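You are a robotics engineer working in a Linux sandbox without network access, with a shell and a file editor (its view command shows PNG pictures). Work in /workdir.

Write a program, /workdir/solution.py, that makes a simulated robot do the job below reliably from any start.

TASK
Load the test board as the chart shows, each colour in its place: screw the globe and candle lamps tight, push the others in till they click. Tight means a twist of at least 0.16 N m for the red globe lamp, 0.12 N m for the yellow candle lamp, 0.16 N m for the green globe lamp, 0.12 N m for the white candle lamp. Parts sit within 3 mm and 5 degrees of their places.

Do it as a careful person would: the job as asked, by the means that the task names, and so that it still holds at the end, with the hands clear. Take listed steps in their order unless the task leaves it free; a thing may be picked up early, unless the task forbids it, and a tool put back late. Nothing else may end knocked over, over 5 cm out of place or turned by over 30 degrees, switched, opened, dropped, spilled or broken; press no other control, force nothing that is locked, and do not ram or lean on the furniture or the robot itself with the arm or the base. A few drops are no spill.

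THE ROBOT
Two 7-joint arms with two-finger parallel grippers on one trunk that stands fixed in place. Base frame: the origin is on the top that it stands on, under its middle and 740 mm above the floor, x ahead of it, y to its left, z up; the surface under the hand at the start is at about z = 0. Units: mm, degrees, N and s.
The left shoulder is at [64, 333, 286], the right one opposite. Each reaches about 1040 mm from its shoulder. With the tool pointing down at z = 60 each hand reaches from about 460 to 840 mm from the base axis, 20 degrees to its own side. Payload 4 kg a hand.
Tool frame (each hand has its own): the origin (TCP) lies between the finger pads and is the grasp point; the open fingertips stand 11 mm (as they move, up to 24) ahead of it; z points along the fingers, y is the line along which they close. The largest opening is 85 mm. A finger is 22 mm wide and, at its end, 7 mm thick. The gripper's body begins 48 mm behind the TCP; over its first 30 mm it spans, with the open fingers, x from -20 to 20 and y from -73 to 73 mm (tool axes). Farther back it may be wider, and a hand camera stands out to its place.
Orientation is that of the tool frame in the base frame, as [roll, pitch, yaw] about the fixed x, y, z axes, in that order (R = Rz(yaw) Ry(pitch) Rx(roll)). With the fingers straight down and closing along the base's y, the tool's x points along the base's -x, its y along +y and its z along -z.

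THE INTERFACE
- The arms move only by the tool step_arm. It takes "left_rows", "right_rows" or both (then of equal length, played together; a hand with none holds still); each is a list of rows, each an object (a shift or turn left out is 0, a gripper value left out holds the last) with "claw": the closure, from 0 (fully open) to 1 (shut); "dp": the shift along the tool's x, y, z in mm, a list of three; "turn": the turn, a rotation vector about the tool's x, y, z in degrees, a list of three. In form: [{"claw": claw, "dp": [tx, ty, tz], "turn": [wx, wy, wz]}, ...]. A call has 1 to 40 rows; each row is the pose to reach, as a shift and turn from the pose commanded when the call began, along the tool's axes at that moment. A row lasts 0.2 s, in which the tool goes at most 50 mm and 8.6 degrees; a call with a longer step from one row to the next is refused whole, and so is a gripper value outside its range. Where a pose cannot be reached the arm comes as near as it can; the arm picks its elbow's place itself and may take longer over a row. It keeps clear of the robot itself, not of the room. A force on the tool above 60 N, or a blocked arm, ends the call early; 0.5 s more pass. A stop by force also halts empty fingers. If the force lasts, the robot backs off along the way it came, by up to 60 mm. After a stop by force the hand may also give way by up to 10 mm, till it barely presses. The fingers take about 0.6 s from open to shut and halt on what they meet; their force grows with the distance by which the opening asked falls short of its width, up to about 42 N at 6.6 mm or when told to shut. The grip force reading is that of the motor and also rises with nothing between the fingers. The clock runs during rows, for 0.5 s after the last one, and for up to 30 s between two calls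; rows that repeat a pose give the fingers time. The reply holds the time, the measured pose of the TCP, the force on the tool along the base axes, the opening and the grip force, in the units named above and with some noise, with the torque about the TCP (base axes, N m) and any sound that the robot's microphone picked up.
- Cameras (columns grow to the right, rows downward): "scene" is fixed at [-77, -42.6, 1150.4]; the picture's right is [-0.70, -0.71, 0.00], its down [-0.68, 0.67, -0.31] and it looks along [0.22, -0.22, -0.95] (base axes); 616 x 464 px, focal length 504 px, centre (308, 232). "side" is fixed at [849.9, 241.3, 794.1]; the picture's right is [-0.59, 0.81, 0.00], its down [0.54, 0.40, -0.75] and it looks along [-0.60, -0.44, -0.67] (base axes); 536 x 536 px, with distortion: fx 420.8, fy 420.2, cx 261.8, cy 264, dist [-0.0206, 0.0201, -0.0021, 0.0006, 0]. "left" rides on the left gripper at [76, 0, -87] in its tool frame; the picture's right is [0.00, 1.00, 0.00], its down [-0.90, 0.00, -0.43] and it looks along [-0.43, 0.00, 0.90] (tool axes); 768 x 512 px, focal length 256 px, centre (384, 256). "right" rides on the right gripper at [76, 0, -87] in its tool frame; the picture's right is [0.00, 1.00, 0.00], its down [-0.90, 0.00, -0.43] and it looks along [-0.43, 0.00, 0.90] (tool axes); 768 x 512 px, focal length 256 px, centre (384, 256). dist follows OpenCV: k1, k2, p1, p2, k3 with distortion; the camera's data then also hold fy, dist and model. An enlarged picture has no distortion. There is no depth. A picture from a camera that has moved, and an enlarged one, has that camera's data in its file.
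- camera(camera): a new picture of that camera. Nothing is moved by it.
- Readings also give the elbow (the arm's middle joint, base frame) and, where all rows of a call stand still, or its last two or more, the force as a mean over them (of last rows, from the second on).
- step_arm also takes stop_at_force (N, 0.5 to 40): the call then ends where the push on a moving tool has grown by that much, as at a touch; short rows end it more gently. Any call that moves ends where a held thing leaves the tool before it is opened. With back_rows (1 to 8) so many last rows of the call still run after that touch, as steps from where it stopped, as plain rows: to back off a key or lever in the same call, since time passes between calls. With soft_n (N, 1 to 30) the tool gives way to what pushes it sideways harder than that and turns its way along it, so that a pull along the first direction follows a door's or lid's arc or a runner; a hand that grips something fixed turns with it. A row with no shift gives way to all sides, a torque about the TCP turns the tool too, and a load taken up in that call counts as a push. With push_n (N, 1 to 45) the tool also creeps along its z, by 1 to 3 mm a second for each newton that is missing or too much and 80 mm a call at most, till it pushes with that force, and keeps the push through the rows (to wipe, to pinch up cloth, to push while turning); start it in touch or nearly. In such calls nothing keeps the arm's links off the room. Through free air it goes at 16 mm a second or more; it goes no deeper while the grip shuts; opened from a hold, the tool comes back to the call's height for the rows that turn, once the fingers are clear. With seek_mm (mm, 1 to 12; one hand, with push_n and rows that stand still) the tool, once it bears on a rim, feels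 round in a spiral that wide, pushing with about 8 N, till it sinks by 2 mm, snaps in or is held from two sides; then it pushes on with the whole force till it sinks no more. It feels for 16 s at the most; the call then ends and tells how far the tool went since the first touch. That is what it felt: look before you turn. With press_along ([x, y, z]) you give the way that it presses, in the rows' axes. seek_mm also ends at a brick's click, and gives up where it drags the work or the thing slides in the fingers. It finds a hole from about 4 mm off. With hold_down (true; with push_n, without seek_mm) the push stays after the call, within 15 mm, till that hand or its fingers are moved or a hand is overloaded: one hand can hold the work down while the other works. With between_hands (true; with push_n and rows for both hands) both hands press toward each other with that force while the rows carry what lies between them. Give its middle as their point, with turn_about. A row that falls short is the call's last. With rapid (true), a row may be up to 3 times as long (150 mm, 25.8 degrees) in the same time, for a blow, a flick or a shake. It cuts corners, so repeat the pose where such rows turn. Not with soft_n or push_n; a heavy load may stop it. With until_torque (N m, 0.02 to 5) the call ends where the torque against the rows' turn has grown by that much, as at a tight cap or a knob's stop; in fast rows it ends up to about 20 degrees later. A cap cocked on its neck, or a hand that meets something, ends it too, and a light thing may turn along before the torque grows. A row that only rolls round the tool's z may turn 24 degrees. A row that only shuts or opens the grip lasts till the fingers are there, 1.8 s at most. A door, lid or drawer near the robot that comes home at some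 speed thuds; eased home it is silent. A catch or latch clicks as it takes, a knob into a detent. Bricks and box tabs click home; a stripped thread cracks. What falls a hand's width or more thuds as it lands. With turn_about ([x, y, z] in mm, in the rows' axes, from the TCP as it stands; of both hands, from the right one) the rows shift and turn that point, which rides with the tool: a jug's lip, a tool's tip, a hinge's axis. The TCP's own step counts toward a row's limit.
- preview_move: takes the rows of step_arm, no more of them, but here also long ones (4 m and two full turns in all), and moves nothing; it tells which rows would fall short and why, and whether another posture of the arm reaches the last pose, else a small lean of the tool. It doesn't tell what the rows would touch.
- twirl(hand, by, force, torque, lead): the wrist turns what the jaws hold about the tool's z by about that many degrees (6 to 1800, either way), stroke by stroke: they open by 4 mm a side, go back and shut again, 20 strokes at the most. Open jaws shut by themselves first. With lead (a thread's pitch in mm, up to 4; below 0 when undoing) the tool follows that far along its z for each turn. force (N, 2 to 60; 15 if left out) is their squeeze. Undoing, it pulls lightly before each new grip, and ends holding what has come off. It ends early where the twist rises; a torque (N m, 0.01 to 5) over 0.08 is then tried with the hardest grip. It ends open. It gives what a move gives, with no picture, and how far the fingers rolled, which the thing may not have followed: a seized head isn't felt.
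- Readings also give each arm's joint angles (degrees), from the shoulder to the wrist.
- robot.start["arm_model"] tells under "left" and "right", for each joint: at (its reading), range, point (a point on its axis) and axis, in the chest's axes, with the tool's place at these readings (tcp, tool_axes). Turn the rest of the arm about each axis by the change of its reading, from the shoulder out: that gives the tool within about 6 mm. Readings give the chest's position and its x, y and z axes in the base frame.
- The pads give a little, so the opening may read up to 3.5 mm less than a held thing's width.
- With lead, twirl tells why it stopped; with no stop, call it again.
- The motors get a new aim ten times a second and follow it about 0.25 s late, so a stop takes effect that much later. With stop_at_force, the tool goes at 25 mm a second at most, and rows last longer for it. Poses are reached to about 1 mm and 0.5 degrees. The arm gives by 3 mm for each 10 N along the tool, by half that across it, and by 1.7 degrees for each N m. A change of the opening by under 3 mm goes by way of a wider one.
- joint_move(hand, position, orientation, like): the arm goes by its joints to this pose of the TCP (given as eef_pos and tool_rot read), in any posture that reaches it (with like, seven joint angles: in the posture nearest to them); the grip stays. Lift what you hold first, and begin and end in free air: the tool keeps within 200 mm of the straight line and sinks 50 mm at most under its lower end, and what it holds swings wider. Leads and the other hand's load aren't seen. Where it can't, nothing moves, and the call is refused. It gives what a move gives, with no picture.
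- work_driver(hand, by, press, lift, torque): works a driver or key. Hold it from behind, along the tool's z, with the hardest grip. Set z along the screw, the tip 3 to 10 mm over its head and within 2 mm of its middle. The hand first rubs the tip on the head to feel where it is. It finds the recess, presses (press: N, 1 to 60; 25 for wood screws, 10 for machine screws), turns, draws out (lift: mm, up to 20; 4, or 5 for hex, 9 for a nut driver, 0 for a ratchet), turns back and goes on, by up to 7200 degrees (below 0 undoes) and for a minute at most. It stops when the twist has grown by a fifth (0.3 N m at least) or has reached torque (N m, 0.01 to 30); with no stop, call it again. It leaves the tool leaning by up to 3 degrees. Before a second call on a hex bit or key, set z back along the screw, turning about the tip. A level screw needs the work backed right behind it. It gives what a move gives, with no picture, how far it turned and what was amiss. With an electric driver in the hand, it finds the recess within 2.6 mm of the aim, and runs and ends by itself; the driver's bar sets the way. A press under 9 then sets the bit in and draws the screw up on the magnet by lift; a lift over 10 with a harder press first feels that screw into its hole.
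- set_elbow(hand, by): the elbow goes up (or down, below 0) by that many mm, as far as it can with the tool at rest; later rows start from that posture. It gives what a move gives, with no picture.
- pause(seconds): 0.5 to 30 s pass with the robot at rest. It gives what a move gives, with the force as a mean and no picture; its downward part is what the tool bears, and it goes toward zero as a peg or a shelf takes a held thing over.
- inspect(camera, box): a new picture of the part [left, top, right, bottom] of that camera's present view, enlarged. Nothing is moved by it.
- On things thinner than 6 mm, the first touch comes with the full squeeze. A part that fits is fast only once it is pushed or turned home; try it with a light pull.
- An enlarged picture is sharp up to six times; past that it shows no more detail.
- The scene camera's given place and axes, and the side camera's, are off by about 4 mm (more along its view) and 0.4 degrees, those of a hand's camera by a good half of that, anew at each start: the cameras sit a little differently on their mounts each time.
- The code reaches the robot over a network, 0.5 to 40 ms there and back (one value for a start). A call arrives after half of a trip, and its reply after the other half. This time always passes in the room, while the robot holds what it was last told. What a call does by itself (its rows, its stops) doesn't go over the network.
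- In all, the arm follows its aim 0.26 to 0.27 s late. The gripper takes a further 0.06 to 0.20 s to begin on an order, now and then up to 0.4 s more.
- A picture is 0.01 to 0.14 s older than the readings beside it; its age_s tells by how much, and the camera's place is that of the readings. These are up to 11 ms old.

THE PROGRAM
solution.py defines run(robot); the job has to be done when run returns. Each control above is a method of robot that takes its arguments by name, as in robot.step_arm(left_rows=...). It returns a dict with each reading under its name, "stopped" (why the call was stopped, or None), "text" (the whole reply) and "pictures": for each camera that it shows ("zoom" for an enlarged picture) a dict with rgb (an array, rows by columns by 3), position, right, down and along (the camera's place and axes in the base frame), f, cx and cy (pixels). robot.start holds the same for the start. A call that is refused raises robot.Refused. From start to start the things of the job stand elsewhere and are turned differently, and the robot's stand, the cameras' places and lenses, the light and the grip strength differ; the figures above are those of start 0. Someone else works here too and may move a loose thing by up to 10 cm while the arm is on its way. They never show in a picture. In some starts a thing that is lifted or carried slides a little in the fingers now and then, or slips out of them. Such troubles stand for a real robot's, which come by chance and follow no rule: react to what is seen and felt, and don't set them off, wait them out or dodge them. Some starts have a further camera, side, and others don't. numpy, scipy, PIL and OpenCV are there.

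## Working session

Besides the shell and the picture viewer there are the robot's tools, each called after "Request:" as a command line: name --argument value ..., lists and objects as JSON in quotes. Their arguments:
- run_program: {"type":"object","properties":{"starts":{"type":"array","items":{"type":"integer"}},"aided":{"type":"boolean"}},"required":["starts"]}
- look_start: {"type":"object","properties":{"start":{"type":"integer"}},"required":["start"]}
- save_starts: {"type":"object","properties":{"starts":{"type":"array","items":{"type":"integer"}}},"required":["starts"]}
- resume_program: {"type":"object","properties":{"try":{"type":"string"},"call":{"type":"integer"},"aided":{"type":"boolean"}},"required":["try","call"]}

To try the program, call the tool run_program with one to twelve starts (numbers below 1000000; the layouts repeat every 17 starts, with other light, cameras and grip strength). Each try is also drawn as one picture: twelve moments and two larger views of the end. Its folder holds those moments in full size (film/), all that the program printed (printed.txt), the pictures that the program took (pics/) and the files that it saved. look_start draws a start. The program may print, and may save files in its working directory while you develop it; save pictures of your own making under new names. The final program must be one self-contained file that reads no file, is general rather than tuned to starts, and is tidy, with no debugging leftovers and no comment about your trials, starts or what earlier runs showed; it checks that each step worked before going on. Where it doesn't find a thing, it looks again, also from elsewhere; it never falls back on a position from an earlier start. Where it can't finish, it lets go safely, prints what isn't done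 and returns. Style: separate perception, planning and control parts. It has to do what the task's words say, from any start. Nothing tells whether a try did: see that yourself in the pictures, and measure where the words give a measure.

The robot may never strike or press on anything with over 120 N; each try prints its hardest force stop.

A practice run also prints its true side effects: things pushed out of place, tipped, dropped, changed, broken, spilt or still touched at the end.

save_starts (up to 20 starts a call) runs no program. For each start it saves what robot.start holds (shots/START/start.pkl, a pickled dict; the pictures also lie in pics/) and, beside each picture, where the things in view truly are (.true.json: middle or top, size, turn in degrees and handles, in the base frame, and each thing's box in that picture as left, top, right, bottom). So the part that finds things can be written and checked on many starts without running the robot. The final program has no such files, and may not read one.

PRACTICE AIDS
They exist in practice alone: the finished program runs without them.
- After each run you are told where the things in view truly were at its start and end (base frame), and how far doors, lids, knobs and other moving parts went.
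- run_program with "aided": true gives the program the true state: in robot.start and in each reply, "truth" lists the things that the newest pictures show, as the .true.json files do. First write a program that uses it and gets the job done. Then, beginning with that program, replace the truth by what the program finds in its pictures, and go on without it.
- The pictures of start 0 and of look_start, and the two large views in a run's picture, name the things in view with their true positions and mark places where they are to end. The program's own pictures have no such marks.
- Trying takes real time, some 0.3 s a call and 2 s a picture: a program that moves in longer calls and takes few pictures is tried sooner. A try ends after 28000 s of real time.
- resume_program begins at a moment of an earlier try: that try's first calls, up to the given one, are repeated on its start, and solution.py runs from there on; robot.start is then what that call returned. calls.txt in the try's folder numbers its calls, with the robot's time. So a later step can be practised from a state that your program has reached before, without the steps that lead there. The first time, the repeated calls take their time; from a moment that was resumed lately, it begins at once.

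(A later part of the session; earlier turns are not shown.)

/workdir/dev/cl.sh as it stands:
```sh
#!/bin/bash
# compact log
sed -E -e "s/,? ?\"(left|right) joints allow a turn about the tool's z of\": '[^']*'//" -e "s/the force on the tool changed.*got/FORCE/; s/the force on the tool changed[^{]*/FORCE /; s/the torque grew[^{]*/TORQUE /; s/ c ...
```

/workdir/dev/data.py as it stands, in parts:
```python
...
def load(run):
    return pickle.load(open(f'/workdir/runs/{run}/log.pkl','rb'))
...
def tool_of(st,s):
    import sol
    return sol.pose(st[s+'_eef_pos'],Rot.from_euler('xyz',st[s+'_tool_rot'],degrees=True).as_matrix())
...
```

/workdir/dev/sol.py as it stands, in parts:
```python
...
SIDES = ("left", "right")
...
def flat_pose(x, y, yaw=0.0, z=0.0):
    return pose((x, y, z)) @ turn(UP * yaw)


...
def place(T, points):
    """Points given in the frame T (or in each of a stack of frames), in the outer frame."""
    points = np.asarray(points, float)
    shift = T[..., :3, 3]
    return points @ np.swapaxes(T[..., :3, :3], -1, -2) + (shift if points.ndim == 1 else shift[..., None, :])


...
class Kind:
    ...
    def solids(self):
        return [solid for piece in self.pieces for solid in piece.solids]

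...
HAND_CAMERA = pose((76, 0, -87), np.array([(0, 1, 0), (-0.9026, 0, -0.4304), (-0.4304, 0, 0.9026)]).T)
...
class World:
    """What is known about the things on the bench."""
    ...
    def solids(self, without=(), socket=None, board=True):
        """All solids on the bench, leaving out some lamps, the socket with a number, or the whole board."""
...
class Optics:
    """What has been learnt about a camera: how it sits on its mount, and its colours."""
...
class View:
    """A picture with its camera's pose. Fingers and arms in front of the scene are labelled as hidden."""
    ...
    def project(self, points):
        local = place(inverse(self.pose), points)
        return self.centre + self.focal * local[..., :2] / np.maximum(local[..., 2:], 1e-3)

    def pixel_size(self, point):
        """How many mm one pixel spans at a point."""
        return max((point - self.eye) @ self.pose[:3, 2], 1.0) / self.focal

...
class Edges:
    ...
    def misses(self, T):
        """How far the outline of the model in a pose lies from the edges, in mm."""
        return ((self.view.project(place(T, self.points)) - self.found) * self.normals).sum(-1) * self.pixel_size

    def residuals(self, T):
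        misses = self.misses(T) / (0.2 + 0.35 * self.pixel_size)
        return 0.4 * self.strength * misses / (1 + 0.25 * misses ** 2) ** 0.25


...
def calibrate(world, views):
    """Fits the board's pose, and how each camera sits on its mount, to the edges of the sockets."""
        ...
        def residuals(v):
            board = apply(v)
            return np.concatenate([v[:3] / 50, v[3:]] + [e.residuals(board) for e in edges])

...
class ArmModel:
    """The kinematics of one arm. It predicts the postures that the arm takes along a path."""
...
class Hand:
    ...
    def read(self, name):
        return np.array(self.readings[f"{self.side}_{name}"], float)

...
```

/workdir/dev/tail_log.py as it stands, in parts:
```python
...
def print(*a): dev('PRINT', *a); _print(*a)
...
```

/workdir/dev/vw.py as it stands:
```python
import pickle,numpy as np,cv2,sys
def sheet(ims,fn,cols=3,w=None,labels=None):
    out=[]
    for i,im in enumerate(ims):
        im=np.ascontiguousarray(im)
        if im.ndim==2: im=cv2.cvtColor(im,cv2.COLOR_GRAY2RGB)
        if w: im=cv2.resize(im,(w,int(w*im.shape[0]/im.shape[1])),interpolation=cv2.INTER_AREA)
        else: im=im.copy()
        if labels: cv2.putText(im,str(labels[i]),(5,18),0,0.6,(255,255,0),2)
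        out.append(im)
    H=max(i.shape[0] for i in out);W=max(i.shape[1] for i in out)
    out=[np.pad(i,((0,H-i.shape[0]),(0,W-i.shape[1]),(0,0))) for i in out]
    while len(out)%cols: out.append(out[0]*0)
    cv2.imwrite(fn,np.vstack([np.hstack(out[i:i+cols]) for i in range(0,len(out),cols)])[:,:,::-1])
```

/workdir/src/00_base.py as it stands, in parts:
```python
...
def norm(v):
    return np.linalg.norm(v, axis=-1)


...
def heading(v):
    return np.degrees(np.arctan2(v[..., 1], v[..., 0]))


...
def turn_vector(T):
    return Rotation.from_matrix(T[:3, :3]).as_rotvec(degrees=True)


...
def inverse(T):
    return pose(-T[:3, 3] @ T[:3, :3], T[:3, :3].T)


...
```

```bash
cd /workdir; dev/cl.sh runs/010_start0/dev.txt | awk -F'[][ ]' '$2>330' | grep -v "twist_further\|until_torque\|set_elbow\|>> carry\|>> free\|>> overview" | cut -c1-170 | head -150
```

```text
[331 653s] r 4 {'push_n': (14.0), 'press_along': array([ 0.1, -0. , 1. ])} p [248.4, -88.9, 117.2] w 11.8 F [-2.0, -0.5, 10.0] Tz -0.03 {}
[333 654s] measure_held black q 0.46 d [-4.1 0.1 -1.9] [ 0. -4.7 0.1] tip [ 247.9 -105.1 66.2] tilt 5.0 yaw 89.9 ERR(0) [-0. -2.7 -4.5] tilt 8 dyaw 0.9
[338 660s] r 11 {'stop_at_force': (4.0)} p [247.4, -94.6, 124.3] w 11.8 F [0.3, -1.7, -1.5] Tz -0.04 row 9: FORCE {}
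[338 660s] enter 4.3
[339 674s] r 4 {'push_n': (14.0), 'press_along': array([ 0.1, -0. , 1. ]), 'seek_mm': np.int64(3)} p [248.6, -98.5, 116.8] w 11.8 F [-0.1, -2.5, -0.6] Tz 0.11 row 4: it s
[341 676s] >> confirm:black
[342 676s] is_home black True tip [248.7 -99.4 28. ] tilt 0.0 yaw 90.1 ERR(0) [-0.3 0.6 -0.5] tilt 0 dyaw -2.9
[342 676s] >> examine:teal
[344 680s] presence teal 0.18 tip [ 486.4 -651.9 -0.7] tilt 0.8 yaw -108.9 ERR(0) [ 0.6 0.4 -1.2] tilt 0 dyaw -0.9
[345 680s] presence teal 0.19 tip [ 486.4 -651.9 -0.7] tilt 0.8 yaw -108.9 ERR(0) [ 0.6 0.4 -1.2] tilt 0 dyaw -0.9
[345 680s] measure_lamp teal 1 q 0.52 tip [ 486.1 -653.6 -1.9] tilt 0.8 yaw -107.3 ERR(0) [ 0.4 -1.2 -2.4] tilt 0 dyaw 0.7
[345 680s] best right lean 24 w 12.4 open 34.4 at [ 4.3 0. 87.8] cost 0.8
[345 680s] >> pick:teal
[347 685s] measure_lamp teal 2 q 0.37 tip [ 485.6 -651.2 0.6] tilt 0.8 yaw -108.1 ERR(0) [-0.1 1.1 0.1] tilt 0 dyaw -0.1
[349 689s] r 15 {'stop_at_force': (4.0)} p [484.9, -656.1, 87.7] w 34.9 F [0.5, 0.4, 0.1] Tz -0.01 {}
[350 689s] measure_lamp teal 3 q 0.39 tip [ 485.5 -651.8 -0.2] tilt 0.8 yaw -109.1 ERR(0) [-0.2 0.5 -0.7] tilt 0 dyaw -1.1
[354 694s] r 6 {'stop_at_force': np.int64(12)} p [484.1, -657.4, 108.2] w 12.3 F [-0.2, -0.1, 0.0] Tz 0.0 {}
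[355 694s] measure_held teal q 0.57 d [-0.2 0.1 8. ] [ 0.1 0.8 -0.4] tip [ 486.2 -648.9 13.9] tilt 0.2 yaw -109.1 ERR(0) [ 0.3 5.3 -6.6] tilt 0 dyaw 0.9
[356 698s] >> plug_in
[357 698s] measure_held teal q 0.70 d [-0.4 0. 0.5] [ 0.1 -0.2 0.4] tip [ 248.5 -398.3 68. ] tilt 0.2 yaw -90.2 ERR(0) [-0.4 5.5 -6.5] tilt 0 dyaw -0.2
[362 704s] r 11 {'stop_at_force': (4.0)} p [249.5, -408.7, 124.4] w 12.3 F [-0.7, 0.4, 0.6] Tz -0.01 row 10: FORCE {}
[362 704s] enter 2.6
[363 705s] r 4 {'push_n': (14.0), 'press_along': array([ 0.4, -0. , 0.9])} p [249.6, -408.9, 124.3] w 12.3 F [-1.0, 0.3, 12.7] Tz -0.01 {}
[365 706s] measure_held teal q 0.71 d [ 0.1 0.3 -0. ] [-0.2 0.2 0.3] tip [ 248.9 -399.3 62.7] tilt 0.6 yaw -90.0 ERR(0) [-0.2 5.2 -6.8] tilt 1 dyaw 0.0
[370 712s] r 11 {'stop_at_force': (4.0)} p [249.4, -408.6, 124.6] w 12.3 F [-0.2, -0.3, 0.8] Tz 0.02 row 10: FORCE {}
[370 712s] enter 2.8
[371 713s] r 4 {'push_n': (14.0), 'press_along': array([0.4, 0. , 0.9])} p [249.6, -408.9, 124.5] w 12.3 F [0.0, -0.2, 13.5] Tz -0.02 {}
[373 714s] measure_held teal q 0.71 d [ 0. -0. -0.] [ 0. -0. 0.] tip [ 249.5 -398.9 62.7] tilt 0.5 yaw -89.9 ERR(0) [-0.6 5.5 -6.8] tilt 0 dyaw 0.1
[375 717s] r 11 {'stop_at_force': (4.0)} p [249.7, -408.1, 129.3] w 12.3 F [-0.7, -0.7, -1.0] Tz -0.01 row 8: FORCE {}
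[375 717s] enter 7.5
[376 735s] r 4 {'push_n': (14.0), 'press_along': array([ 0.4, -0. , 0.9]), 'seek_mm': np.int64(3)} p [249.4, -409.8, 124.3] w 12.3 F [0.4, 4.4, 6.2] Tz -0.02 {, 'the righ
[378 736s] measure_held teal q 0.73 d [ 0.1 0.3 -0.5] [-0.1 0.1 0.1] tip [ 248.2 -402.3 65.1] tilt 0.8 yaw -89.2 ERR(0) [-0.7 5.4 -6.4] tilt 1 dyaw -0.2
[380 739s] r 11 {'stop_at_force': (4.0)} p [248.5, -408.1, 124.4] w 12.3 F [-0.7, 0.4, 0.8] Tz 0.01 row 9: FORCE {}
[380 739s] enter 3.0
[381 741s] r 4 {'push_n': (14.0), 'press_along': array([0.4, 0. , 0.9])} p [248.6, -408.3, 124.2] w 12.3 F [-1.9, 1.7, 15.6] Tz 0.0 {}
[383 742s] measure_held teal q 0.72 d [ 0. -0.1 -0.1] [ 0.1 -0. 0.1] tip [ 247.8 -398.3 62.9] tilt 0.1 yaw -90.0 ERR(0) [-0.3 5.7 -6.6] tilt 0 dyaw -0.0
[388 747s] r 11 {'stop_at_force': (4.0)} p [251.2, -407.7, 131.3] w 12.3 F [0.4, -0.4, 0.7] Tz 0.01 row 7: FORCE {}
[388 747s] enter 9.9
[389 764s] r 4 {'push_n': (14.0), 'press_along': array([0.4, 0. , 0.9]), 'seek_mm': np.int64(3)} p [249.4, -406.6, 129.4] w 12.3 F [2.4, -1.5, 8.6] Tz -0.09 {, 'the right
[391 765s] measure_held teal q 0.70 d [-0.3 -0.3 -0.2] [ 0.2 -0.2 -0.2] tip [ 247.1 -395.7 65.1] tilt 0.2 yaw -89.2 ERR(0) [-0.9 6.1 -6.4] tilt 0 dyaw -0.2
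[396 771s] r 11 {'stop_at_force': (4.0)} p [247.8, -408.2, 129.7] w 12.3 F [-0.1, -1.1, 0.6] Tz 0.01 row 7: FORCE {}
[396 771s] enter 8.6
[397 788s] r 4 {'push_n': (14.0), 'press_along': array([0.4, 0. , 0.9]), 'seek_mm': np.int64(3)} p [246.2, -410.2, 129.4] w 12.3 F [5.4, 1.1, 7.8] Tz 0.0 {, 'the right to
[398 789s] PRINT teal tube lamp: the teal tube lamp did not click in
[398 789s] >> set_down
[400 793s] measure_held teal q 0.57 d [-1.4 0.2 0.9] [-0.4 -0.9 -0.2] tip [ 484.4 -650.4 40.3] tilt 1.5 yaw -108.8 ERR(0) [ 0.7 6.3 -7.2] tilt 2 dyaw 0.2
[402 796s] r 8 {'stop_at_force': (2.5)} p [483.2, -661.5, 89.7] w 12.3 F [0.2, 0.2, -0.5] Tz 0.02 {}
[405 799s] >> examine:teal
[408 801s] measure_lamp teal 1 q 0.36 tip [ 484. -652.7 -4.1] tilt 0.8 yaw -104.0 ERR(0) [-0.7 2.6 -4.6] tilt 0 dyaw 5.0
[408 801s] best right lean 24 w 12.4 open 34.4 at [ 4.3 0. 87.8] cost 0.8
[408 801s] >> pick:teal
[410 803s] measure_lamp teal 2 q 0.54 tip [ 484.4 -654.6 -1. ] tilt 0.8 yaw -108.1 ERR(0) [-0.3 0.7 -1.5] tilt 0 dyaw 0.9
[412 808s] r 15 {'stop_at_force': (4.0)} p [484.4, -660.2, 86.3] w 34.3 F [0.8, -0.7, -0.2] Tz -0.01 {}
[413 808s] measure_lamp teal 3 q 0.55 tip [ 484.5 -654.3 -1.7] tilt 0.8 yaw -108.3 ERR(0) [-0.3 1. -2.2] tilt 0 dyaw 0.7
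[416 812s] r 6 {'stop_at_force': np.int64(12)} p [482.9, -660.6, 107.4] w 11.9 F [-0.6, -0.1, -0.3] Tz 0.03 {}
[417 812s] measure_held teal q 0.56 d [-1.1 0. 4.4] [ 0.1 0.9 -0.5] tip [ 485. -651.6 15.7] tilt 0.4 yaw -107.9 ERR(0) [ 1.1 4.7 -5.9] tilt 0 dyaw 1.1
[418 816s] >> plug_in
[419 816s] measure_held teal q 0.70 d [-0.6 -0. 0.6] [ 0.3 -0.4 0.6] tip [ 250.1 -397.4 66.8] tilt 0.3 yaw -90.8 ERR(0) [-0.9 5.3 -5.7] tilt 0 dyaw 0.2
[423 821s] r 11 {'stop_at_force': (4.0)} p [249.8, -409.0, 122.9] w 11.9 F [0.0, -0.4, 0.3] Tz 0.03 row 9: FORCE {}
[423 821s] enter 3.5
[424 828s] r 4 {'push_n': (14.0), 'press_along': array([ 0.4, -0. , 0.9]), 'seek_mm': np.int64(3)} p [249.3, -404.8, 114.3] w 11.9 F [0.0, -0.4, 0.5] Tz 0.02 row 4: it sa
[426 830s] >> confirm:teal
[427 830s] is_home teal True tip [ 249.1 -399.4 28. ] tilt 0.0 yaw -89.9 ERR(0) [ 0.1 0.6 -0.5] tilt 0 dyaw 0.1
[428 834s] >> examine:orange
[430 837s] presence pink 0.28 tip [212.5 154.8 0.4] tilt 0.0 yaw 52.7 ERR(0) [100.5 785.8 0.4] tilt 0 dyaw -49.3
[434 840s] measure_lamp orange 2 q 0.29 tip [151. 66.5 -1.7] tilt 0.0 yaw 114.7 ERR(0) [-1. -0.5 -2.2] tilt 0 dyaw 10.7
[434 840s] best left lean 12 w 48.3 open 70.3 at [-1.1 -1.1 50.5] cost 1.3
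[434 840s] >> pick:orange
[437 849s] measure_lamp orange 3 q 0.31 tip [150.6 67.2 -2. ] tilt 0.0 yaw 101.2 ERR(0) [-1.4 0.2 -2.5] tilt 0 dyaw -2.8
[439 853s] l 9 {'stop_at_force': (4.0)} p [152.2, 65.9, 48.9] w 70.7 F [0.5, -0.4, 0.0] Tz -0.03 {}
[440 853s] measure_lamp orange 4 q 0.34 tip [150.7 67.1 -2. ] tilt 0.0 yaw 113.7 ERR(0) [-1.3 0.1 -2.5] tilt 0 dyaw 9.7
[443 858s] l 5 {'stop_at_force': np.int64(12)} p [151.6, 66.3, 68.4] w 49.8 F [-0.2, 0.5, 0.4] Tz 0.01 {}
[444 858s] measure_held orange q 0.73 d [-2.9 0.1 2.5] [-0.2 -1.1 -0.1] tip [152.7 66.7 14.7] tilt 1.0 yaw 113.7 ERR(0) [ 1.2 -0.2 -4.8] tilt 1 dyaw 9.7
[444 858s] PRINT orange spot lamp: no clear way was found
[444 858s] >> set_down
[446 859s] measure_held orange q 0.75 d [-2.8 0.1 0.8] [-0.2 -2.7 0. ] tip [153.3 67.3 35.7] tilt 2.5 yaw 114.1 ERR(0) [ 2.3 -0.4 -6.8] tilt 1 dyaw 10.1
[448 863s] l 9 {'stop_at_force': (2.5)} p [150.3, 66.5, 49.3] w 49.8 F [-0.6, 0.3, -0.5] Tz -0.02 {}
[451 868s] >> examine:orange
[453 870s] presence orange -0.70 tip [150.7 67.1 -2. ] tilt 0.0 yaw 113.7 ERR(0) [-16.3 4.1 6.5] tilt 64 dyaw 8.7
[453 870s] PRINT orange spot lamp: the orange spot lamp is no longer where it was
[454 871s] >> find_again:orange
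[460 878s] find orange 0.71 tip [145. 67. 4.7] tilt 64.0 yaw -74.1 ERR(0) [-1.1 0.8 0. ] tilt 64 dyaw 0.9
[460 878s] >> examine:orange
[462 883s] presence orange 0.08 tip [145. 67. 4.7] tilt 64.0 yaw -74.1 ERR(0) [-1.1 0.8 0. ] tilt 64 dyaw 0.9
[466 886s] measure_lamp orange 2 q 0.40 tip [144.8 65. 6.7] tilt 64.6 yaw 108.6 ERR(0) [-1.2 -0.9 1.8] tilt 64 dyaw 3.6
[466 886s] best left lean 24 w 48.3 open 70.3 at [ 5.4 5.4 53.4] cost 1.4
[466 886s] >> pick:orange
[468 892s] measure_lamp orange 3 q 0.42 tip [142.1 63.8 7.2] tilt 68.6 yaw 109.0 ERR(0) [-3.1 -0.7 0.8] tilt 64 dyaw 4.0
[470 896s] l 13 {'stop_at_force': (4.0)} p [189.5, 61.1, 32.8] w 71.2 F [-0.5, -1.2, 0.2] Tz 0.02 {}
[471 896s] measure_lamp orange 4 q 0.39 tip [141.1 63.3 7.4] tilt 69.9 yaw 107.5 ERR(0) [-3.8 -0.9 0.5] tilt 64 dyaw 2.5
[475 902s] l 6 {'stop_at_force': np.int64(12)} p [188.9, 59.6, 53.5] w 49.7 F [0.3, 0.7, -0.9] Tz 0.02 {}
[476 902s] measure_held orange q 0.84 d [ 3.8 -1.6 7.6] [ 1.9 14.5 0.6] tip [137.2 65. 19.3] tilt 55.6 yaw 117.3 ERR(0) [-9.6 0. -2.5] tilt 64 dyaw 11.3
[476 902s] PRINT orange spot lamp: no clear way was found
[476 902s] >> set_down
[478 904s] measure_held orange q 0.90 d [-1.6 -1.2 0.9] [ 1.6 -1.2 0.3] tip [139.4 63.7 48. ] tilt 71.0 yaw 105.0 ERR(0) [-11.5 -0.1 0.6] tilt 78 dyaw 9.0
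[480 906s] l 14 {'stop_at_force': (2.5)} p [197.3, 58.8, 43.8] w 49.2 F [-0.8, 0.1, -0.5] Tz 0.0 row 3: FORCE {}
[482 909s] >> find_again:green
[488 918s] find green 0.50 tip [397.5 206.5 -0.8] tilt 0.0 yaw -29.4 ERR(0) [-0.5 -0.5 -0.8] tilt 0 dyaw -82.4
[488 918s] >> find_again:purple
[502 951s] find purple 0.00 None
[502 951s] PRINT purple capsule lamp: the purple capsule lamp was not found
[502 951s] >> find_again:purple
[518 983s] find purple 0.00 None
[518 983s] PRINT purple capsule lamp: the purple capsule lamp was not found
[518 983s] >> find_again:purple
[533 1006s] find purple 0.00 None
[533 1006s] PRINT purple capsule lamp: the purple capsule lamp was not found
[534 1008s] >> examine:red
[537 1012s] measure_lamp red 1 q 0.46 tip [ 321.1 -503.6 4.7] tilt 0.0 yaw 49.9 ERR(0) [-0.9 1.4 -1.3] tilt 0 dyaw -18.1
[537 1012s] best right lean 0 w 48.5 open 70.5 at [-0. 0. 70.7] cost 0.2
[537 1012s] >> pick:red
[539 1017s] measure_lamp red 2 q 0.41 tip [ 321.6 -504. 4.7] tilt 0.0 yaw 43.6 ERR(0) [-0.4 1. -1.3] tilt 0 dyaw -24.4
[541 1021s] r 13 {'stop_at_force': (4.0)} p [322.7, -503.4, 75.2] w 71.0 F [0.4, -0.3, -0.9] Tz 0.0 {}
[542 1021s] measure_lamp red 3 q 0.41 tip [ 321.6 -504.1 4.6] tilt 0.0 yaw 51.9 ERR(0) [-0.4 0.9 -1.4] tilt 0 dyaw -16.1
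[546 1027s] r 6 {'stop_at_force': np.int64(12)} p [322.1, -504.2, 95.6] w 48.0 F [0.0, -0.1, -1.0] Tz -0.03 {}
[547 1027s] measure_held red q 0.37 d [4. 0.2 0. ] [ 0.2 4.2 -0.1] tip [ 322.4 -500.5 24.4] tilt 4.1 yaw 51.9 ERR(0) [ 0.1 1.4 -1.7] tilt 0 dyaw -16.1
[548 1031s] >> start_thread
[549 1031s] measure_held red q 0.45 d [-4.8 0.4 1.6] [-0.4 -4. 0.2] tip [ 329.4 -125.1 75.6] tilt 3.8 yaw 120.0 ERR(0) [ 0.7 0. -2.5] tilt 4 dyaw -16.0
[551 1034s] r 9 {'stop_at_force': (4.0)} p [324.3, -123.6, 109.0] w 48.5 F [0.2, 0.5, 0.0] Tz -0.01 row 9: FORCE {}
[551 1034s] enter -1.6
[553 1039s] >> screw_home:red
[580 1098s] >> confirm:red
[581 1098s] is_home red True tip [ 324.8 -123.3 28. ] tilt 0.0 yaw 90.1 ERR(0) [-0.2 0.7 -0. ] tilt 0 dyaw -45.9
[582 1100s] >> examine:green
[584 1102s] presence pink 0.27 tip [212.5 154.8 0.4] tilt 0.0 yaw 52.7 ERR(0) [100.5 785.8 0.4] tilt 0 dyaw -49.3
[585 1102s] measure_lamp green 1 q 0.31 tip [399.6 208.4 -3.3] tilt 0.0 yaw -22.1 ERR(0) [ 1.6 1.4 -3.3] tilt 0 dyaw -75.1
[585 1102s] best right lean 0 w 48.5 open 70.5 at [ 0. -0. 70.7] cost 0.3
[586 1104s] >> pick:green
[588 1106s] measure_lamp green 2 q 0.27 tip [398.6 208.1 -2.1] tilt 0.0 yaw -3.0 ERR(0) [ 0.6 1.1 -2.1] tilt 0 dyaw -56.0
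[590 1111s] r 13 {'stop_at_force': (4.0)} p [397.6, 208.1, 67.4] w 70.9 F [0.5, -0.1, 0.0] Tz -0.01 {}
[591 1111s] measure_lamp green 3 q 0.30 tip [399.2 208.3 -3. ] tilt 0.0 yaw 13.5 ERR(0) [ 1.2 1.3 -3. ] tilt 0 dyaw -39.5
[594 1115s] r 5 {'stop_at_force': np.int64(12)} p [400.1, 207.7, 90.3] w 48.3 F [0.2, -0.1, -0.2] Tz 0.01 {}
[595 1115s] measure_held green q 0.37 d [1. 0.2 1. ] [ 0.3 1.7 -0. ] tip [398.4 208.1 17.4] tilt 1.7 yaw 13.7 ERR(0) [ 1.5 1.7 -2.6] tilt 0 dyaw -39.3
[596 1120s] >> start_thread
[597 1120s] measure_held green q 0.42 d [-9. 0.6 -0.7] [-0.3 -8.7 0.1] tip [ 329. -299.1 77.6] tilt 9.0 yaw -75.0 ERR(0) [ 2.2 -2.4 -1.9] tilt 2 dyaw -39.0
[602 1125s] r 10 {'stop_at_force': (4.0)} p [325.0, -293.9, 115.7] w 48.3 F [0.4, 0.2, -0.2] Tz -0.02 row 8: FORCE {}
[602 1125s] enter 5.4
[603 1128s] r 4 {'push_n': np.int64(8), 'press_along': array([-0.1, 0. , 1. ]), 'seek_mm': np.int64(4)} p [326.5, -294.4, 108.4] w 48.1 F [0.5, 0.6, 0.6] Tz -0.05 row 4: 
[605 1133s] >> screw_home:green
[635 1191s] >> confirm:green
[636 1191s] is_home green True tip [ 325. -291.3 28. ] tilt 0.0 yaw 90.1 ERR(0) [-0. 0.7 -0. ] tilt 0 dyaw -53.9
[637 1195s] >> examine:orange
[639 1198s] presence pink 0.26 tip [212.5 154.8 0.4] tilt 0.0 yaw 52.7 ERR(0) [100.5 785.8 0.4] tilt 0 dyaw -49.3
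[643 1201s] measure_lamp orange 2 q 0.41 tip [151.6 70. 2.5] tilt 64.0 yaw -102.9 ERR(0) [-2.9 2. -2.2] tilt 64 dyaw -29.9
[643 1201s] best None
[643 1201s] best right lean 24 w 48.3 open 70.3 at [ 3.5 -12.9 56.4] cost 3.6
[644 1208s] >> pick:orange
[644 1208s] PRINT orange spot lamp: no clear way was found
[644 1208s] >> examine:orange
[650 1215s] measure_lamp orange 2 q 0.55 tip [152.9 65. 5.4] tilt 64.9 yaw -68.2 ERR(0) [-0.9 -0.2 0.4] tilt 64 dyaw 4.8
```

```bash
cd /workdir; cat > dev/job.py <<'E'
from data import *
from sol import *
import sol, os
np.set_printoptions(precision=1,suppress=True,linewidth=200)
class J:
    def __init__(s,run):
        s.dir=f'/workdir/runs/{run}'; s.D=D=pickle.load(open(s.dir+'/job.pkl','rb')); s.log=D['log']; s.by={l['n']:l for l in s.log}
        s.M={k:ArmModel(D['start'],k) for k in SIDES}; s.w=w=World([s.M[k].column for k in SIDES]); w.board,w.chart,w.crate,w.carriers=D['world']
        s.op={k:Optics(**v) for k,v in D['optics'].items()}; s.L={l.colour:l for l in w.lamps}
        for l in w.lamps: l.socket=D['sockets'][l.colour]
    def rgb(s,l): return cv2.imread(f"{s.dir}/pics/{l['n']:03d}_{l['key']}.png")[:,:,::-1].copy()
    def view(s,n):
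        l=s.by[n]; st=l['state']; c=l['cam']; arms=[]
        for k in SIDES:
            so=s.M[k].solids(np.array(st[k+'_joint angles'])); arms+=so if k!=c else so[:2]
        v=View(dict(l['pic'],rgb=s.rgb(l)),s.op[c],arms,min(st[c+'_width'],85) if c!='scene' else None); v.n=n; v.cam=c; v.l=l
        if c!='scene': v.reading=tool_of(st,c)
        return v
    def at(s,n):
        for l in s.w.lamps: l.pose=s.by[n]['lamps'][l.colour]
    def truth(s,n,col):
        for t in s.by[n]['state'].get('truth',[]):
            if t['name'].startswith(col) and t['name'].endswith('lamp'): return t
    def true_pose(s,n,col):
        t=s.truth(n,col); k=s.L[col].kind
        return t and flat_pose(*t['centre'][:2],t['yaw'],t['foot_top_z'][0])
def crop_on(v,lamp,T,draw=True,size=384,edges=None,pad=8):
    px=v.project(place(T,lamp.kind.corners)); c=(px.min(0)+px.max(0))/2; k=size/(np.ptp(px,axis=0).max()+2*pad/v.pixel_size(T[:3,3]))
    M=np.array([[k,0,size/2-k*c[0]],[0,k,size/2-k*c[1]]]); a=cv2.warpAffine(v.rgb,M,(size,size),flags=cv2.INTER_CUBIC)
    if draw:
        for pc in lamp.kind.pieces:
            h=cv2.convexHull((((v.project(place(T,pc.corners))-c)*k+size/2)*16).astype(np.int32)); cv2.polylines(a,[h],True,(255,0,255),1,cv2.LINE_AA,4)
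    if edges:
        for p,w in zip(edges.found,edges.strength):
            q=((p-c)*k+size/2).round().astype(int); cv2.circle(a,tuple(map(int,q)),1,(255,255,0) if w>.3 else (255,0,0),-1)
    return a
E
cd dev; python - <<'E'
from job import *
j=J('010_start0'); ims=[]
for n,c in ((194,'blue'),(197,'blue'),(431,'orange'),(434,'orange'),(437,'orange')):
    if n not in j.by: print('no',n); continue
    v=j.view(n); T=j.true_pose(n,c); ims+=[crop_on(v,j.L[c],T,False),crop_on(v,j.L[c],T)]
n=208; v=j.view(n); T=j.true_pose(n,'blue'); ims+=[crop_on(v,j.L['blue'],T,False),crop_on(v,j.L['blue'],T)]
sheet(ims,'../v/a.png',4)
E
```

```text
[ WARN:0@1.209] global loadsave.cpp:275 findDecoder imread_('/workdir/runs/010_start0/pics/194_zoom.png'): can't open/read file: check file path/integrity
Traceback (most recent call last):
  File "<stdin>", line 5, in <module>
  File "/workdir/dev/job.py", line 16, in view
    v=View(dict(l['pic'],rgb=s.rgb(l)),s.op[c],arms,min(st[c+'_width'],85) if c!='scene' else None); v.n=n; v.cam=c; v.l=l
                             ~~~~~^^^
  File "/workdir/dev/job.py", line 11, in rgb
    def rgb(s,l): return cv2.imread(f"{s.dir}/pics/{l['n']:03d}_{l['key']}.png")[:,:,::-1].copy()
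                         ~~~~~~~~~~~~~~~~~~~~~~~~~~~~~~~~~~~~~~~~~~~~~~~~~~~~~~~^^^^^^^^^^
TypeError: 'NoneType' object is not subscriptable
```

View /workdir/v/a.png

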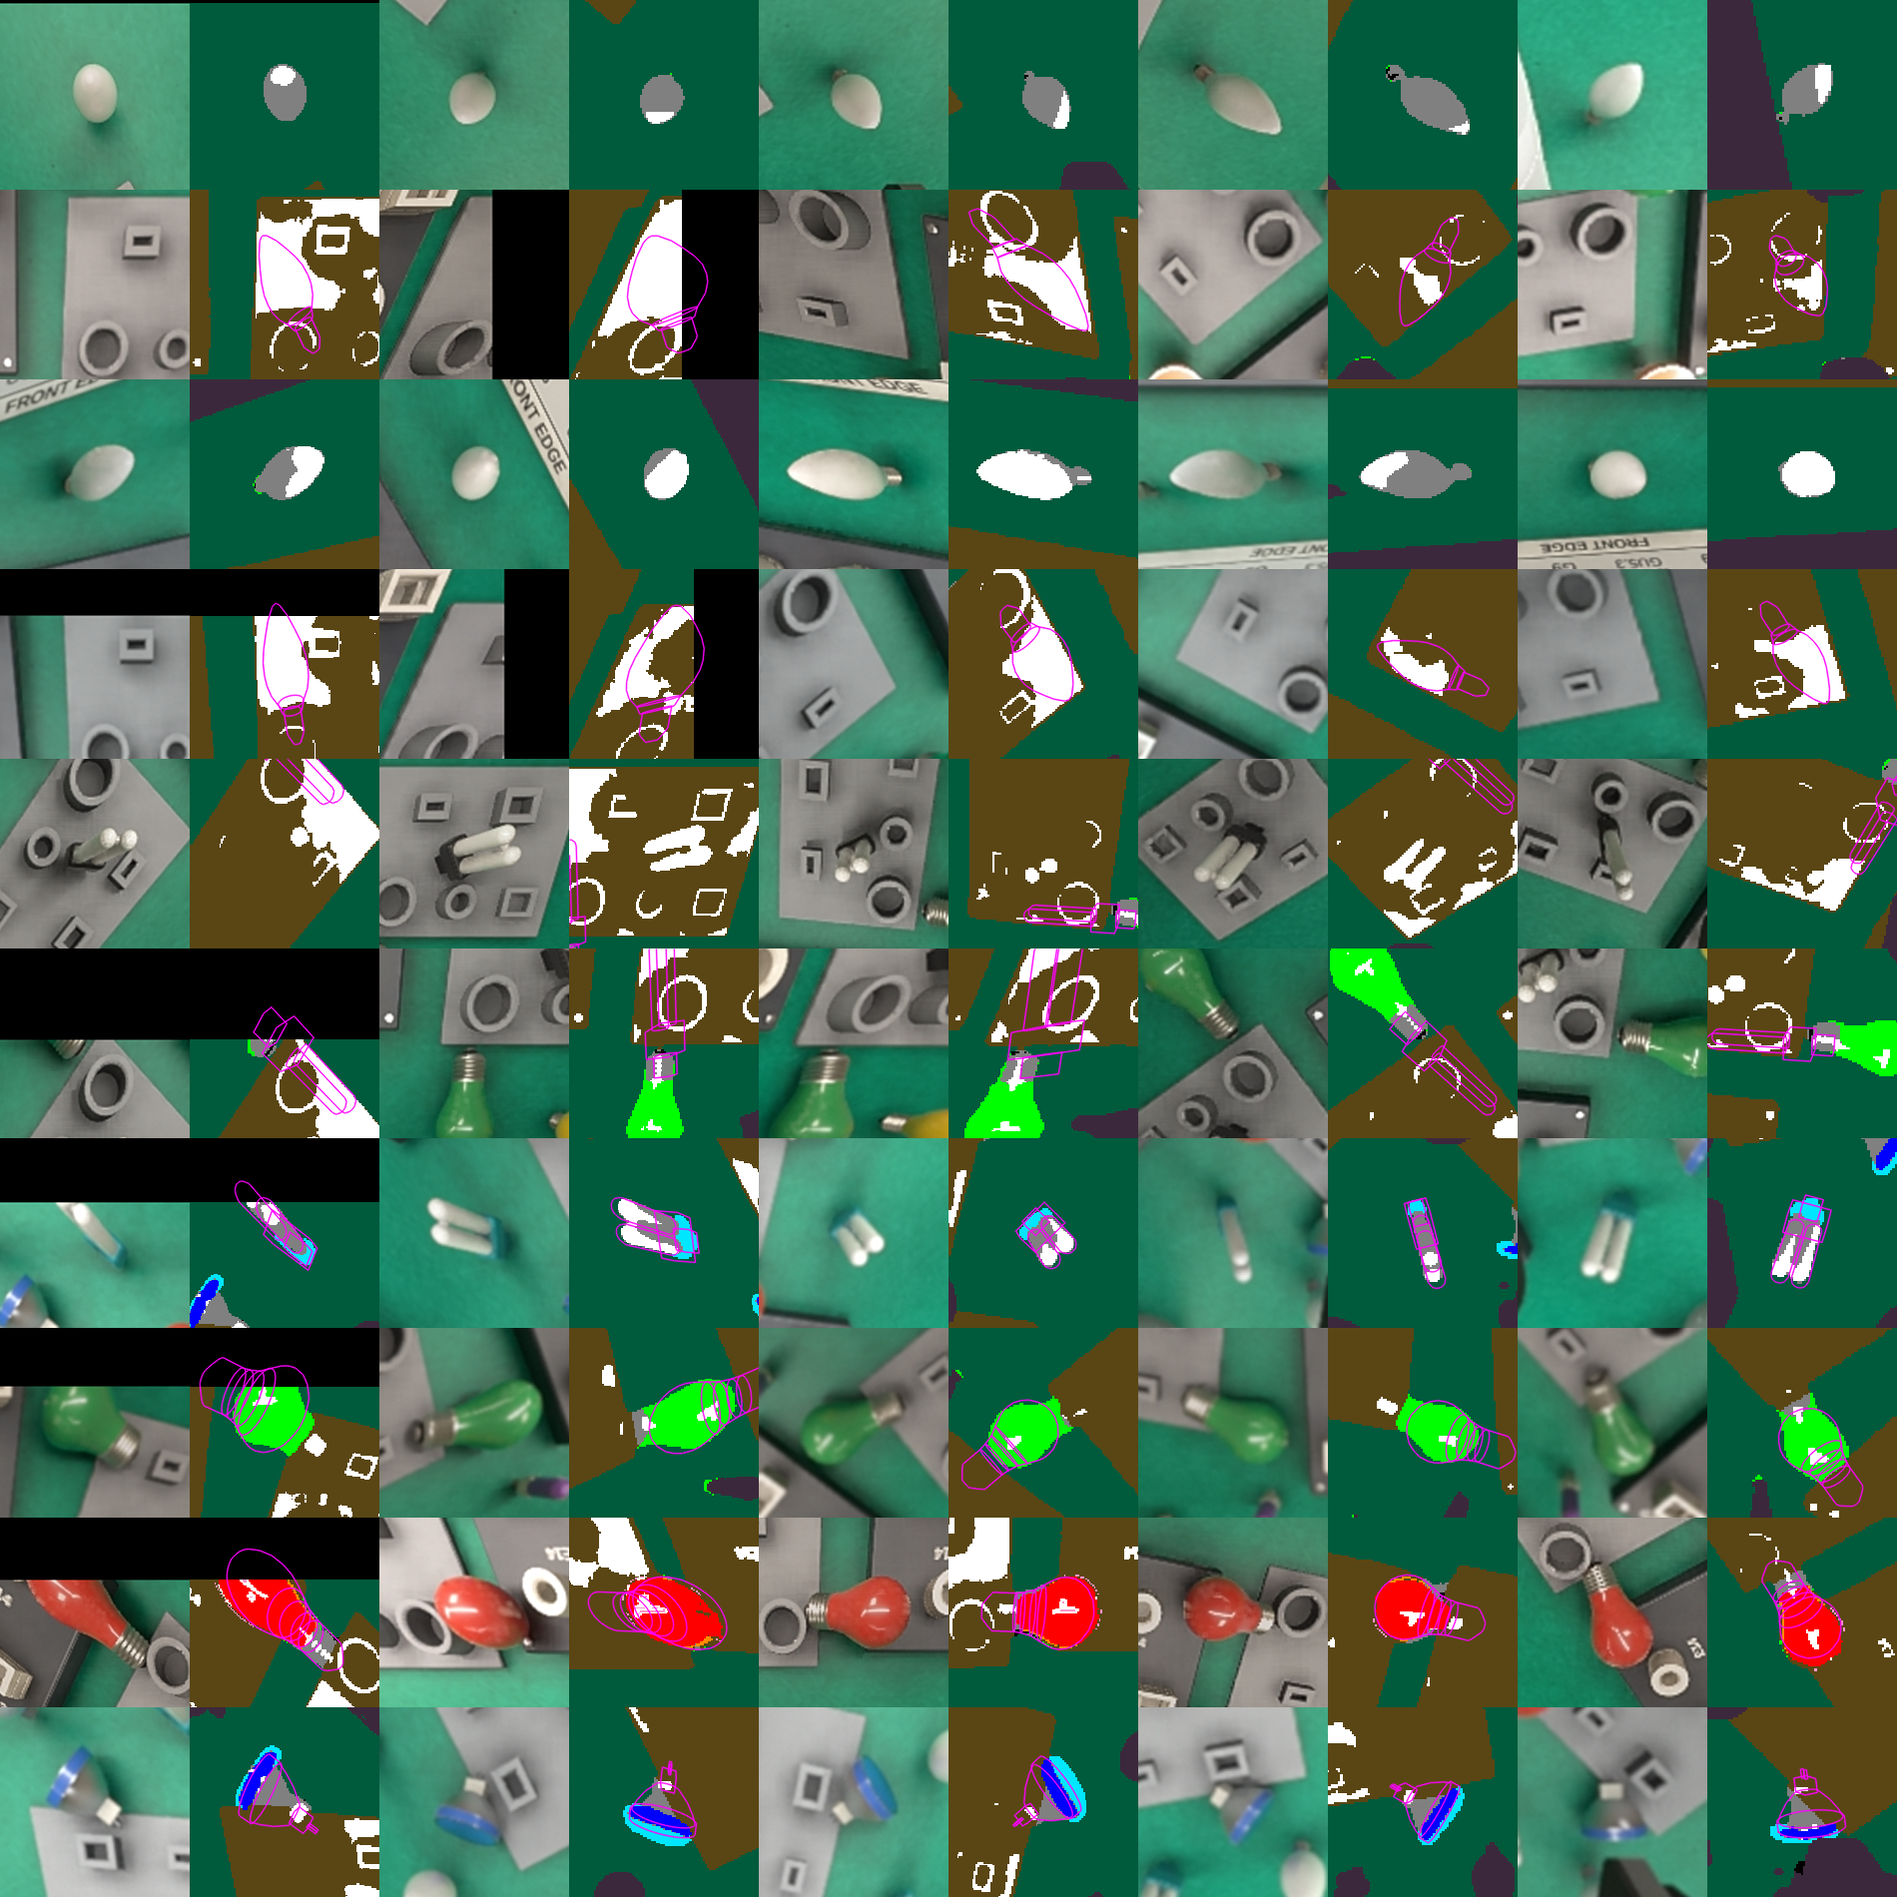

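```bash
cd /workdir; ls runs/010_start0/pics | grep png | wc -l; ls runs/010_start0/pics | grep png | tr '\n' ' '; df -h /workdir | tail -1; du -sh runs/010_start0
```

```text
204
000_left.png 000_right.png 000_scene.png 000_side.png 003_left.png 004_right.png 005_scene.png 009_right.png 011_right.png 014_right.png 016_right.png 020_right.png 024_zoom.png 027_zoom.png 029_zoom.png 033_zoom.png 036_zoom.png 038_zoom.png 043_zoom.png 046_zoom.png 048_zoom.png 051_zoom.png 055_zoom.png 059_zoom.png 061_zoom.png 063_zoom.png 066_zoom.png 068_zoom.png 084_right.png 085_zoom.png 089_zoom.png 092_zoom.png 094_zoom.png 098_zoom.png 100_zoom.png 104_zoom.png 106_zoom.png 110_right.png 111_zoom.png 114_zoom.png 118_right.png 119_zoom.png 121_zoom.png 124_zoom.png 130_zoom.png 132_zoom.png 168_zoom.png 171_right.png 172_zoom.png 176_zoom.png 178_zoom.png 182_zoom.png 184_zoom.png 223_zoom.png 226_right.png 227_zoom.png 229_right.png 230_zoom.png 235_zoom.png 238_zoom.png 242_zoom.png 244_zoom.png 251_zoom.png 256_zoom.png 265_zoom.png 271_zoom.png 278_zoom.png 286_zoom.png 294_right.png 296_zoom.png 298_zoom.png 300_zoom.png 302_right.png 303_zoom.png 305_right.png 306_zoom.png 308_zoom.png 311_zoom.png 315_zoom.png 317_zoom.png 323_zoom.png 325_right.png 326_zoom.png 328_right.png 329_zoom.png 332_right.png 333_zoom.png 335_right.png 336_zoom.png 340_right.png 341_zoom.png 343_right.png 344_zoom.png 348_right.png 349_zoom.png 352_zoom.png 355_zoom.png 360_zoom.png 362_zoom.png 367_zoom.png 375_zoom.png 385_zoom.png 387_right.png 388_zoom.png 390_zoom.png 393_zoom.png 398_zoom.png 400_zoom.png 408_zoom.png 417_zoom.png 422_zoom.png 427_zoom.png 436_zoom.png 445_zoom.png 452_right.png 453_zoom.png 455_zoom.png 459_zoom.png 463_zoom.png 465_zoom.png 473_zoom.png 476_left.png 477_zoom.png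 479_left.png 480_zoom.png 483_zoom.png 487_zoom.png 491_zoom.png 493_zoom.png 500_left.png 503_zoom.png 505_zoom.png 507_zoom.png 509_left.png 510_zoom.png 512_left.png 513_zoom.png 515_zoom.png 519_zoom.png 524_zoom.png 526_zoom.png 532_zoom.png 534_zoom.png 536_zoom.png 538_zoom.png 540_zoom.png 542_zoom.png 544_zoom.png 546_zoom.png 549_zoom.png 551_zoom.png 553_zoom.png 555_zoom.png 559_zoom.png 562_zoom.png 564_zoom.png 567_zoom.png 569_zoom.png 571_zoom.png 573_zoom.png 575_zoom.png 578_zoom.png 581_zoom.png 583_zoom.png 586_right.png 587_zoom.png 589_zoom.png 592_zoom.png 597_zoom.png 599_zoom.png 632_zoom.png 635_right.png 636_zoom.png 639_zoom.png 643_zoom.png 647_zoom.png 649_zoom.png 689_zoom.png 692_left.png 693_zoom.png 695_left.png 696_zoom.png 699_left.png 700_zoom.png 702_left.png 703_zoom.png 706_zoom.png 708_zoom.png 713_zoom.png 715_zoom.png 722_left.png 723_zoom.png 725_left.png 726_zoom.png 728_zoom.png 731_zoom.png 736_zoom.png 738_zoom.png 745_right.png 746_zoom.png 751_right.png 752_zoom.png 756_right.png 757_zoom.png /dev/vda        252G  2.3G   79G   3% /
96M	runs/010_start0
```

```bash
cd /workdir/dev; python - <<'E'
p='job.py'; s=open(p).read()
s=s.replace('''        for l in w.lamps: l.socket''','''        for l,f in zip(s.log,[f for f in sorted(glob.glob(s.dir+'/pics/*.png'),key=lambda f:int(os.path.basename(f).split('_')[0])) if '/000_' not in f]): l['file']=f
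        for l in w.lamps: l.socket''').replace('''cv2.imread(f"{s.dir}/pics/{l['n']:03d}_{l['key']}.png")''',"cv2.imread(l['file'])")
open(p,'w').write(s)
E
python - <<'E'
from job import *
j=J('010_start0'); ims=[]; print(len(j.log), sum('file' in l for l in j.log), max(norm(np.array(json.load(open(l['file'][:-3]+'json'))['position'])-l['pic']['position']) for l in j.log if 'file' in l and os.path.exists(l['file'][:-3]+'json')))
for n,c in ((194,'blue'),(197,'blue'),(431,'orange'),(434,'orange'),(437,'orange')):
    if n not in j.by: print('no',n); continue
    v=j.view(n); T=j.true_pose(n,c); ims+=[crop_on(v,j.L[c],T,False),crop_on(v,j.L[c],T)]
n=208; v=j.view(n); T=j.true_pose(n,'blue'); ims+=[crop_on(v,j.L['blue'],T,False),crop_on(v,j.L['blue'],T)]
sheet(ims,'../v/a.png',4)
E
head -12 ../runs/010_start0/calls.txt
```

```text
200 200 0.0
1 1.0 s step_arm
2 1.8 s step_arm
3 1.8 s camera
4 1.8 s camera
5 1.9 s camera
6 6.8 s step_arm
7 8.7 s step_arm
8 8.7 s camera
9 13.0 s step_arm
10 13.0 s camera
11 14.5 s step_arm
12 14.6 s camera
```

View /workdir/v/a.png

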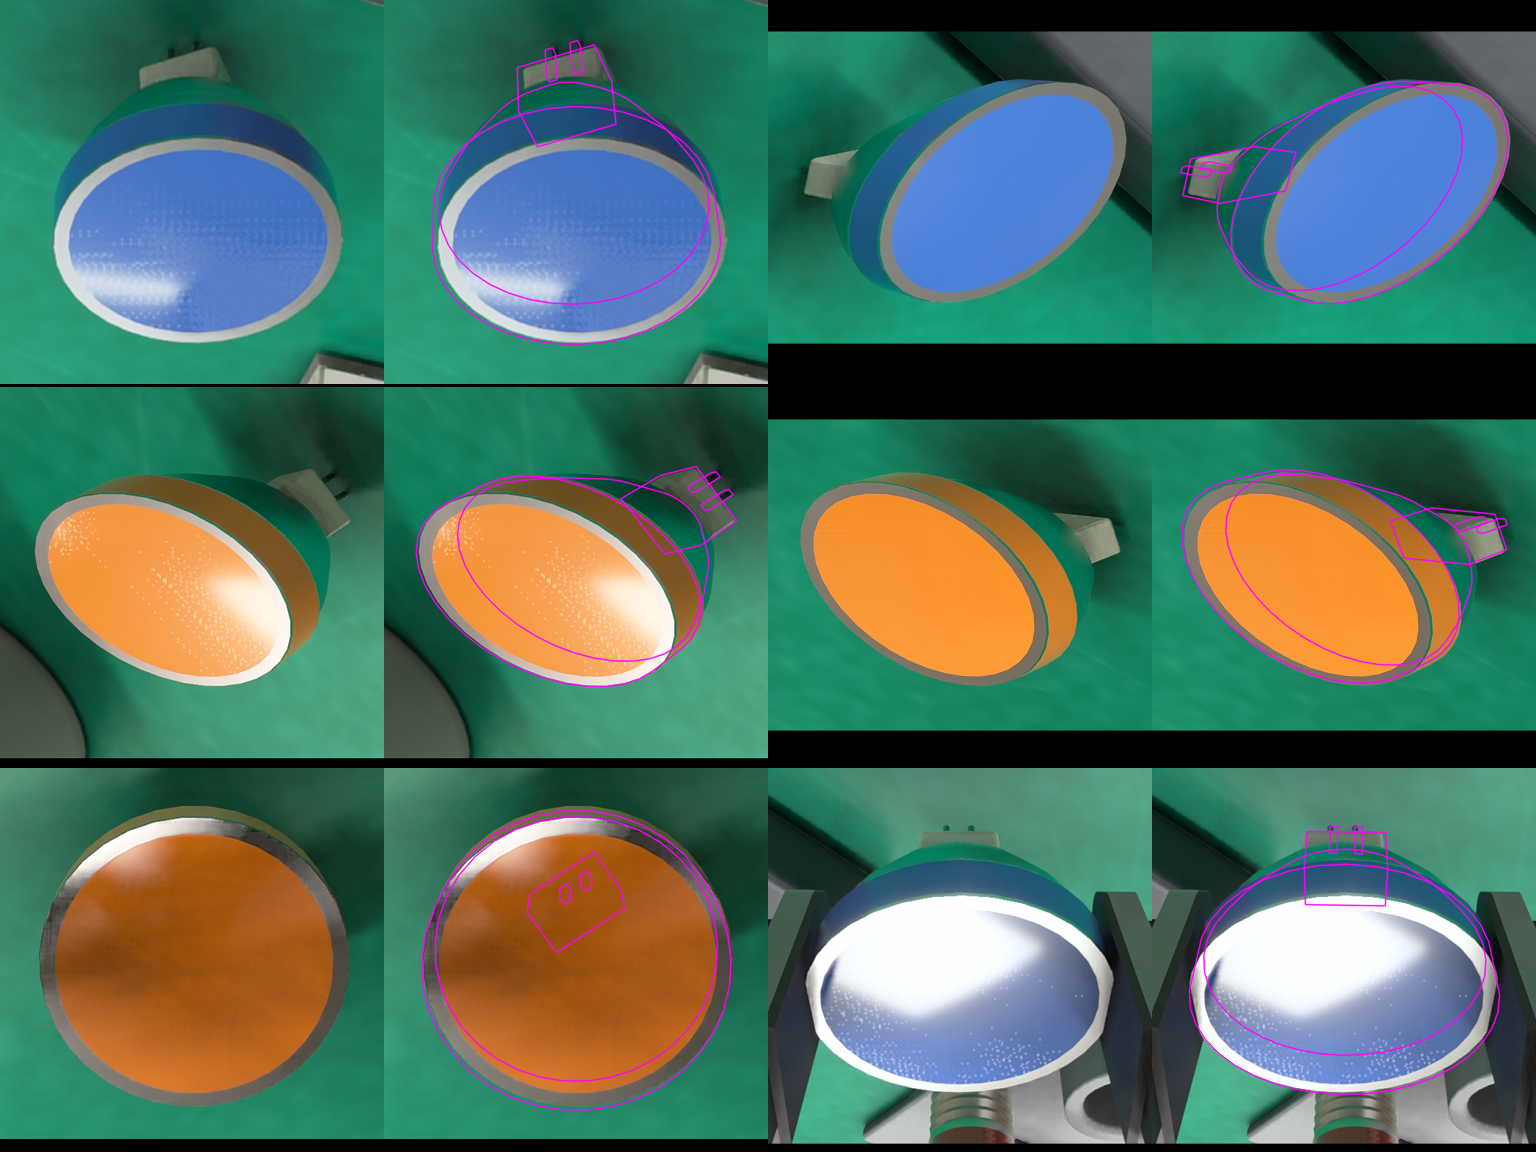

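```bash
cd /workdir/dev; cat > f1.py <<'E'
from job import *
np.set_printoptions(precision=2,suppress=True,linewidth=200)
j=J(sys.argv[1]); ns=[l['n'] for l in j.log if l['cam']!='scene' and l['n']<109 and l['tag'] in('overview','board_views')]
for l in j.w.lamps: l.pose=None
V=[j.view(n) for n in ns]; G=[v.given for v in V]; b0=j.w.board
print(np.array([np.r_[v.given[:3,3]-(v.reading@HAND_CAMERA)[:3,3],turn_vector(v.given@inverse(v.reading@HAND_CAMERA))] for v in V])[::3])
for mode in 'AB':
    for v,g in zip(V,G): v.given=g if mode=='A' else v.reading@HAND_CAMERA
    j.w.board=b0; E=calibrate(j.w,V); b=j.w.board
    print(mode,b[:2,3],heading(b[:3,0]).round(2),[(o.correction[:3,3],turn_vector(o.correction)) for o in j.op.values()][:2])
    R=[]
    for e in E:
        r=least_squares(lambda x:e.residuals(b@flat_pose(*x)),np.zeros(2)).x; R.append(r)
        if e.pixel_size<.8: print('   ',e.view.n,e.view.cam,round(e.pixel_size,2),r,np.sqrt(np.average(np.clip(e.misses(b),-1,1)**2,weights=e.strength)).round(2))
    print(np.std(R,axis=0),len(R))
E
python f1.py 010_start0
```

```text
[[ 0.41  1.16 -0.93 -0.05  0.07 -0.01]
 [-0.54  1.05 -0.93 -0.02 -0.05  0.05]
 [ 0.18  0.58 -1.03 -0.04  0.    0.02]
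 [-0.49  0.79 -0.53 -0.   -0.03 -0.03]
 [ 0.04  1.3  -0.77 -0.02  0.03  0.03]
 [-0.09  0.5  -0.9   0.01 -0.01 -0.02]
 [-0.55  0.51 -0.37 -0.04  0.03 -0.02]
 [-0.27  0.93 -0.87  0.01 -0.09 -0.01]
 [-0.41  0.9  -0.43 -0.08  0.   -0.  ]
 [-0.2   0.46 -0.33  0.    0.02  0.04]]
A [ 286.89 -249.34] 0.03 [(array([ 0.6 , -0.94,  2.06]), array([-0.  ,  0.1 ,  0.09])), (array([1.29, 0.27, 1.89]), array([ 0.08, -0.27, -0.24]))]
    20 right 0.57 [0.13 0.28] 0.31
    22 right 0.61 [0.2  0.06] 0.27
    24 right 0.36 [ 0.24 -0.04] 0.24
    27 left 0.36 [-0.09 -0.11] 0.15
    29 left 0.39 [-0.01 -0.08] 0.19
    31 left 0.37 [-0.15 -0.14] 0.19
[0.36 0.36] 20
B [ 287.01 -250.02] 0.02 [(array([ 0.44, -1.06,  2.49]), array([-0.05,  0.16,  0.13])), (array([0.88, 0.49, 3.  ]), array([ 0.14, -0.23, -0.22]))]
    20 right 0.57 [-0.05  0.03] 0.21
    22 right 0.61 [-0.24  0.02] 0.26
    24 right 0.36 [ 0.23 -0.04] 0.25
    27 left 0.36 [-0.01  0.02] 0.11
    29 left 0.39 [-0.01 -0.08] 0.17
    31 left 0.37 [-0.12 -0.01] 0.13
[0.34 0.26] 20
```

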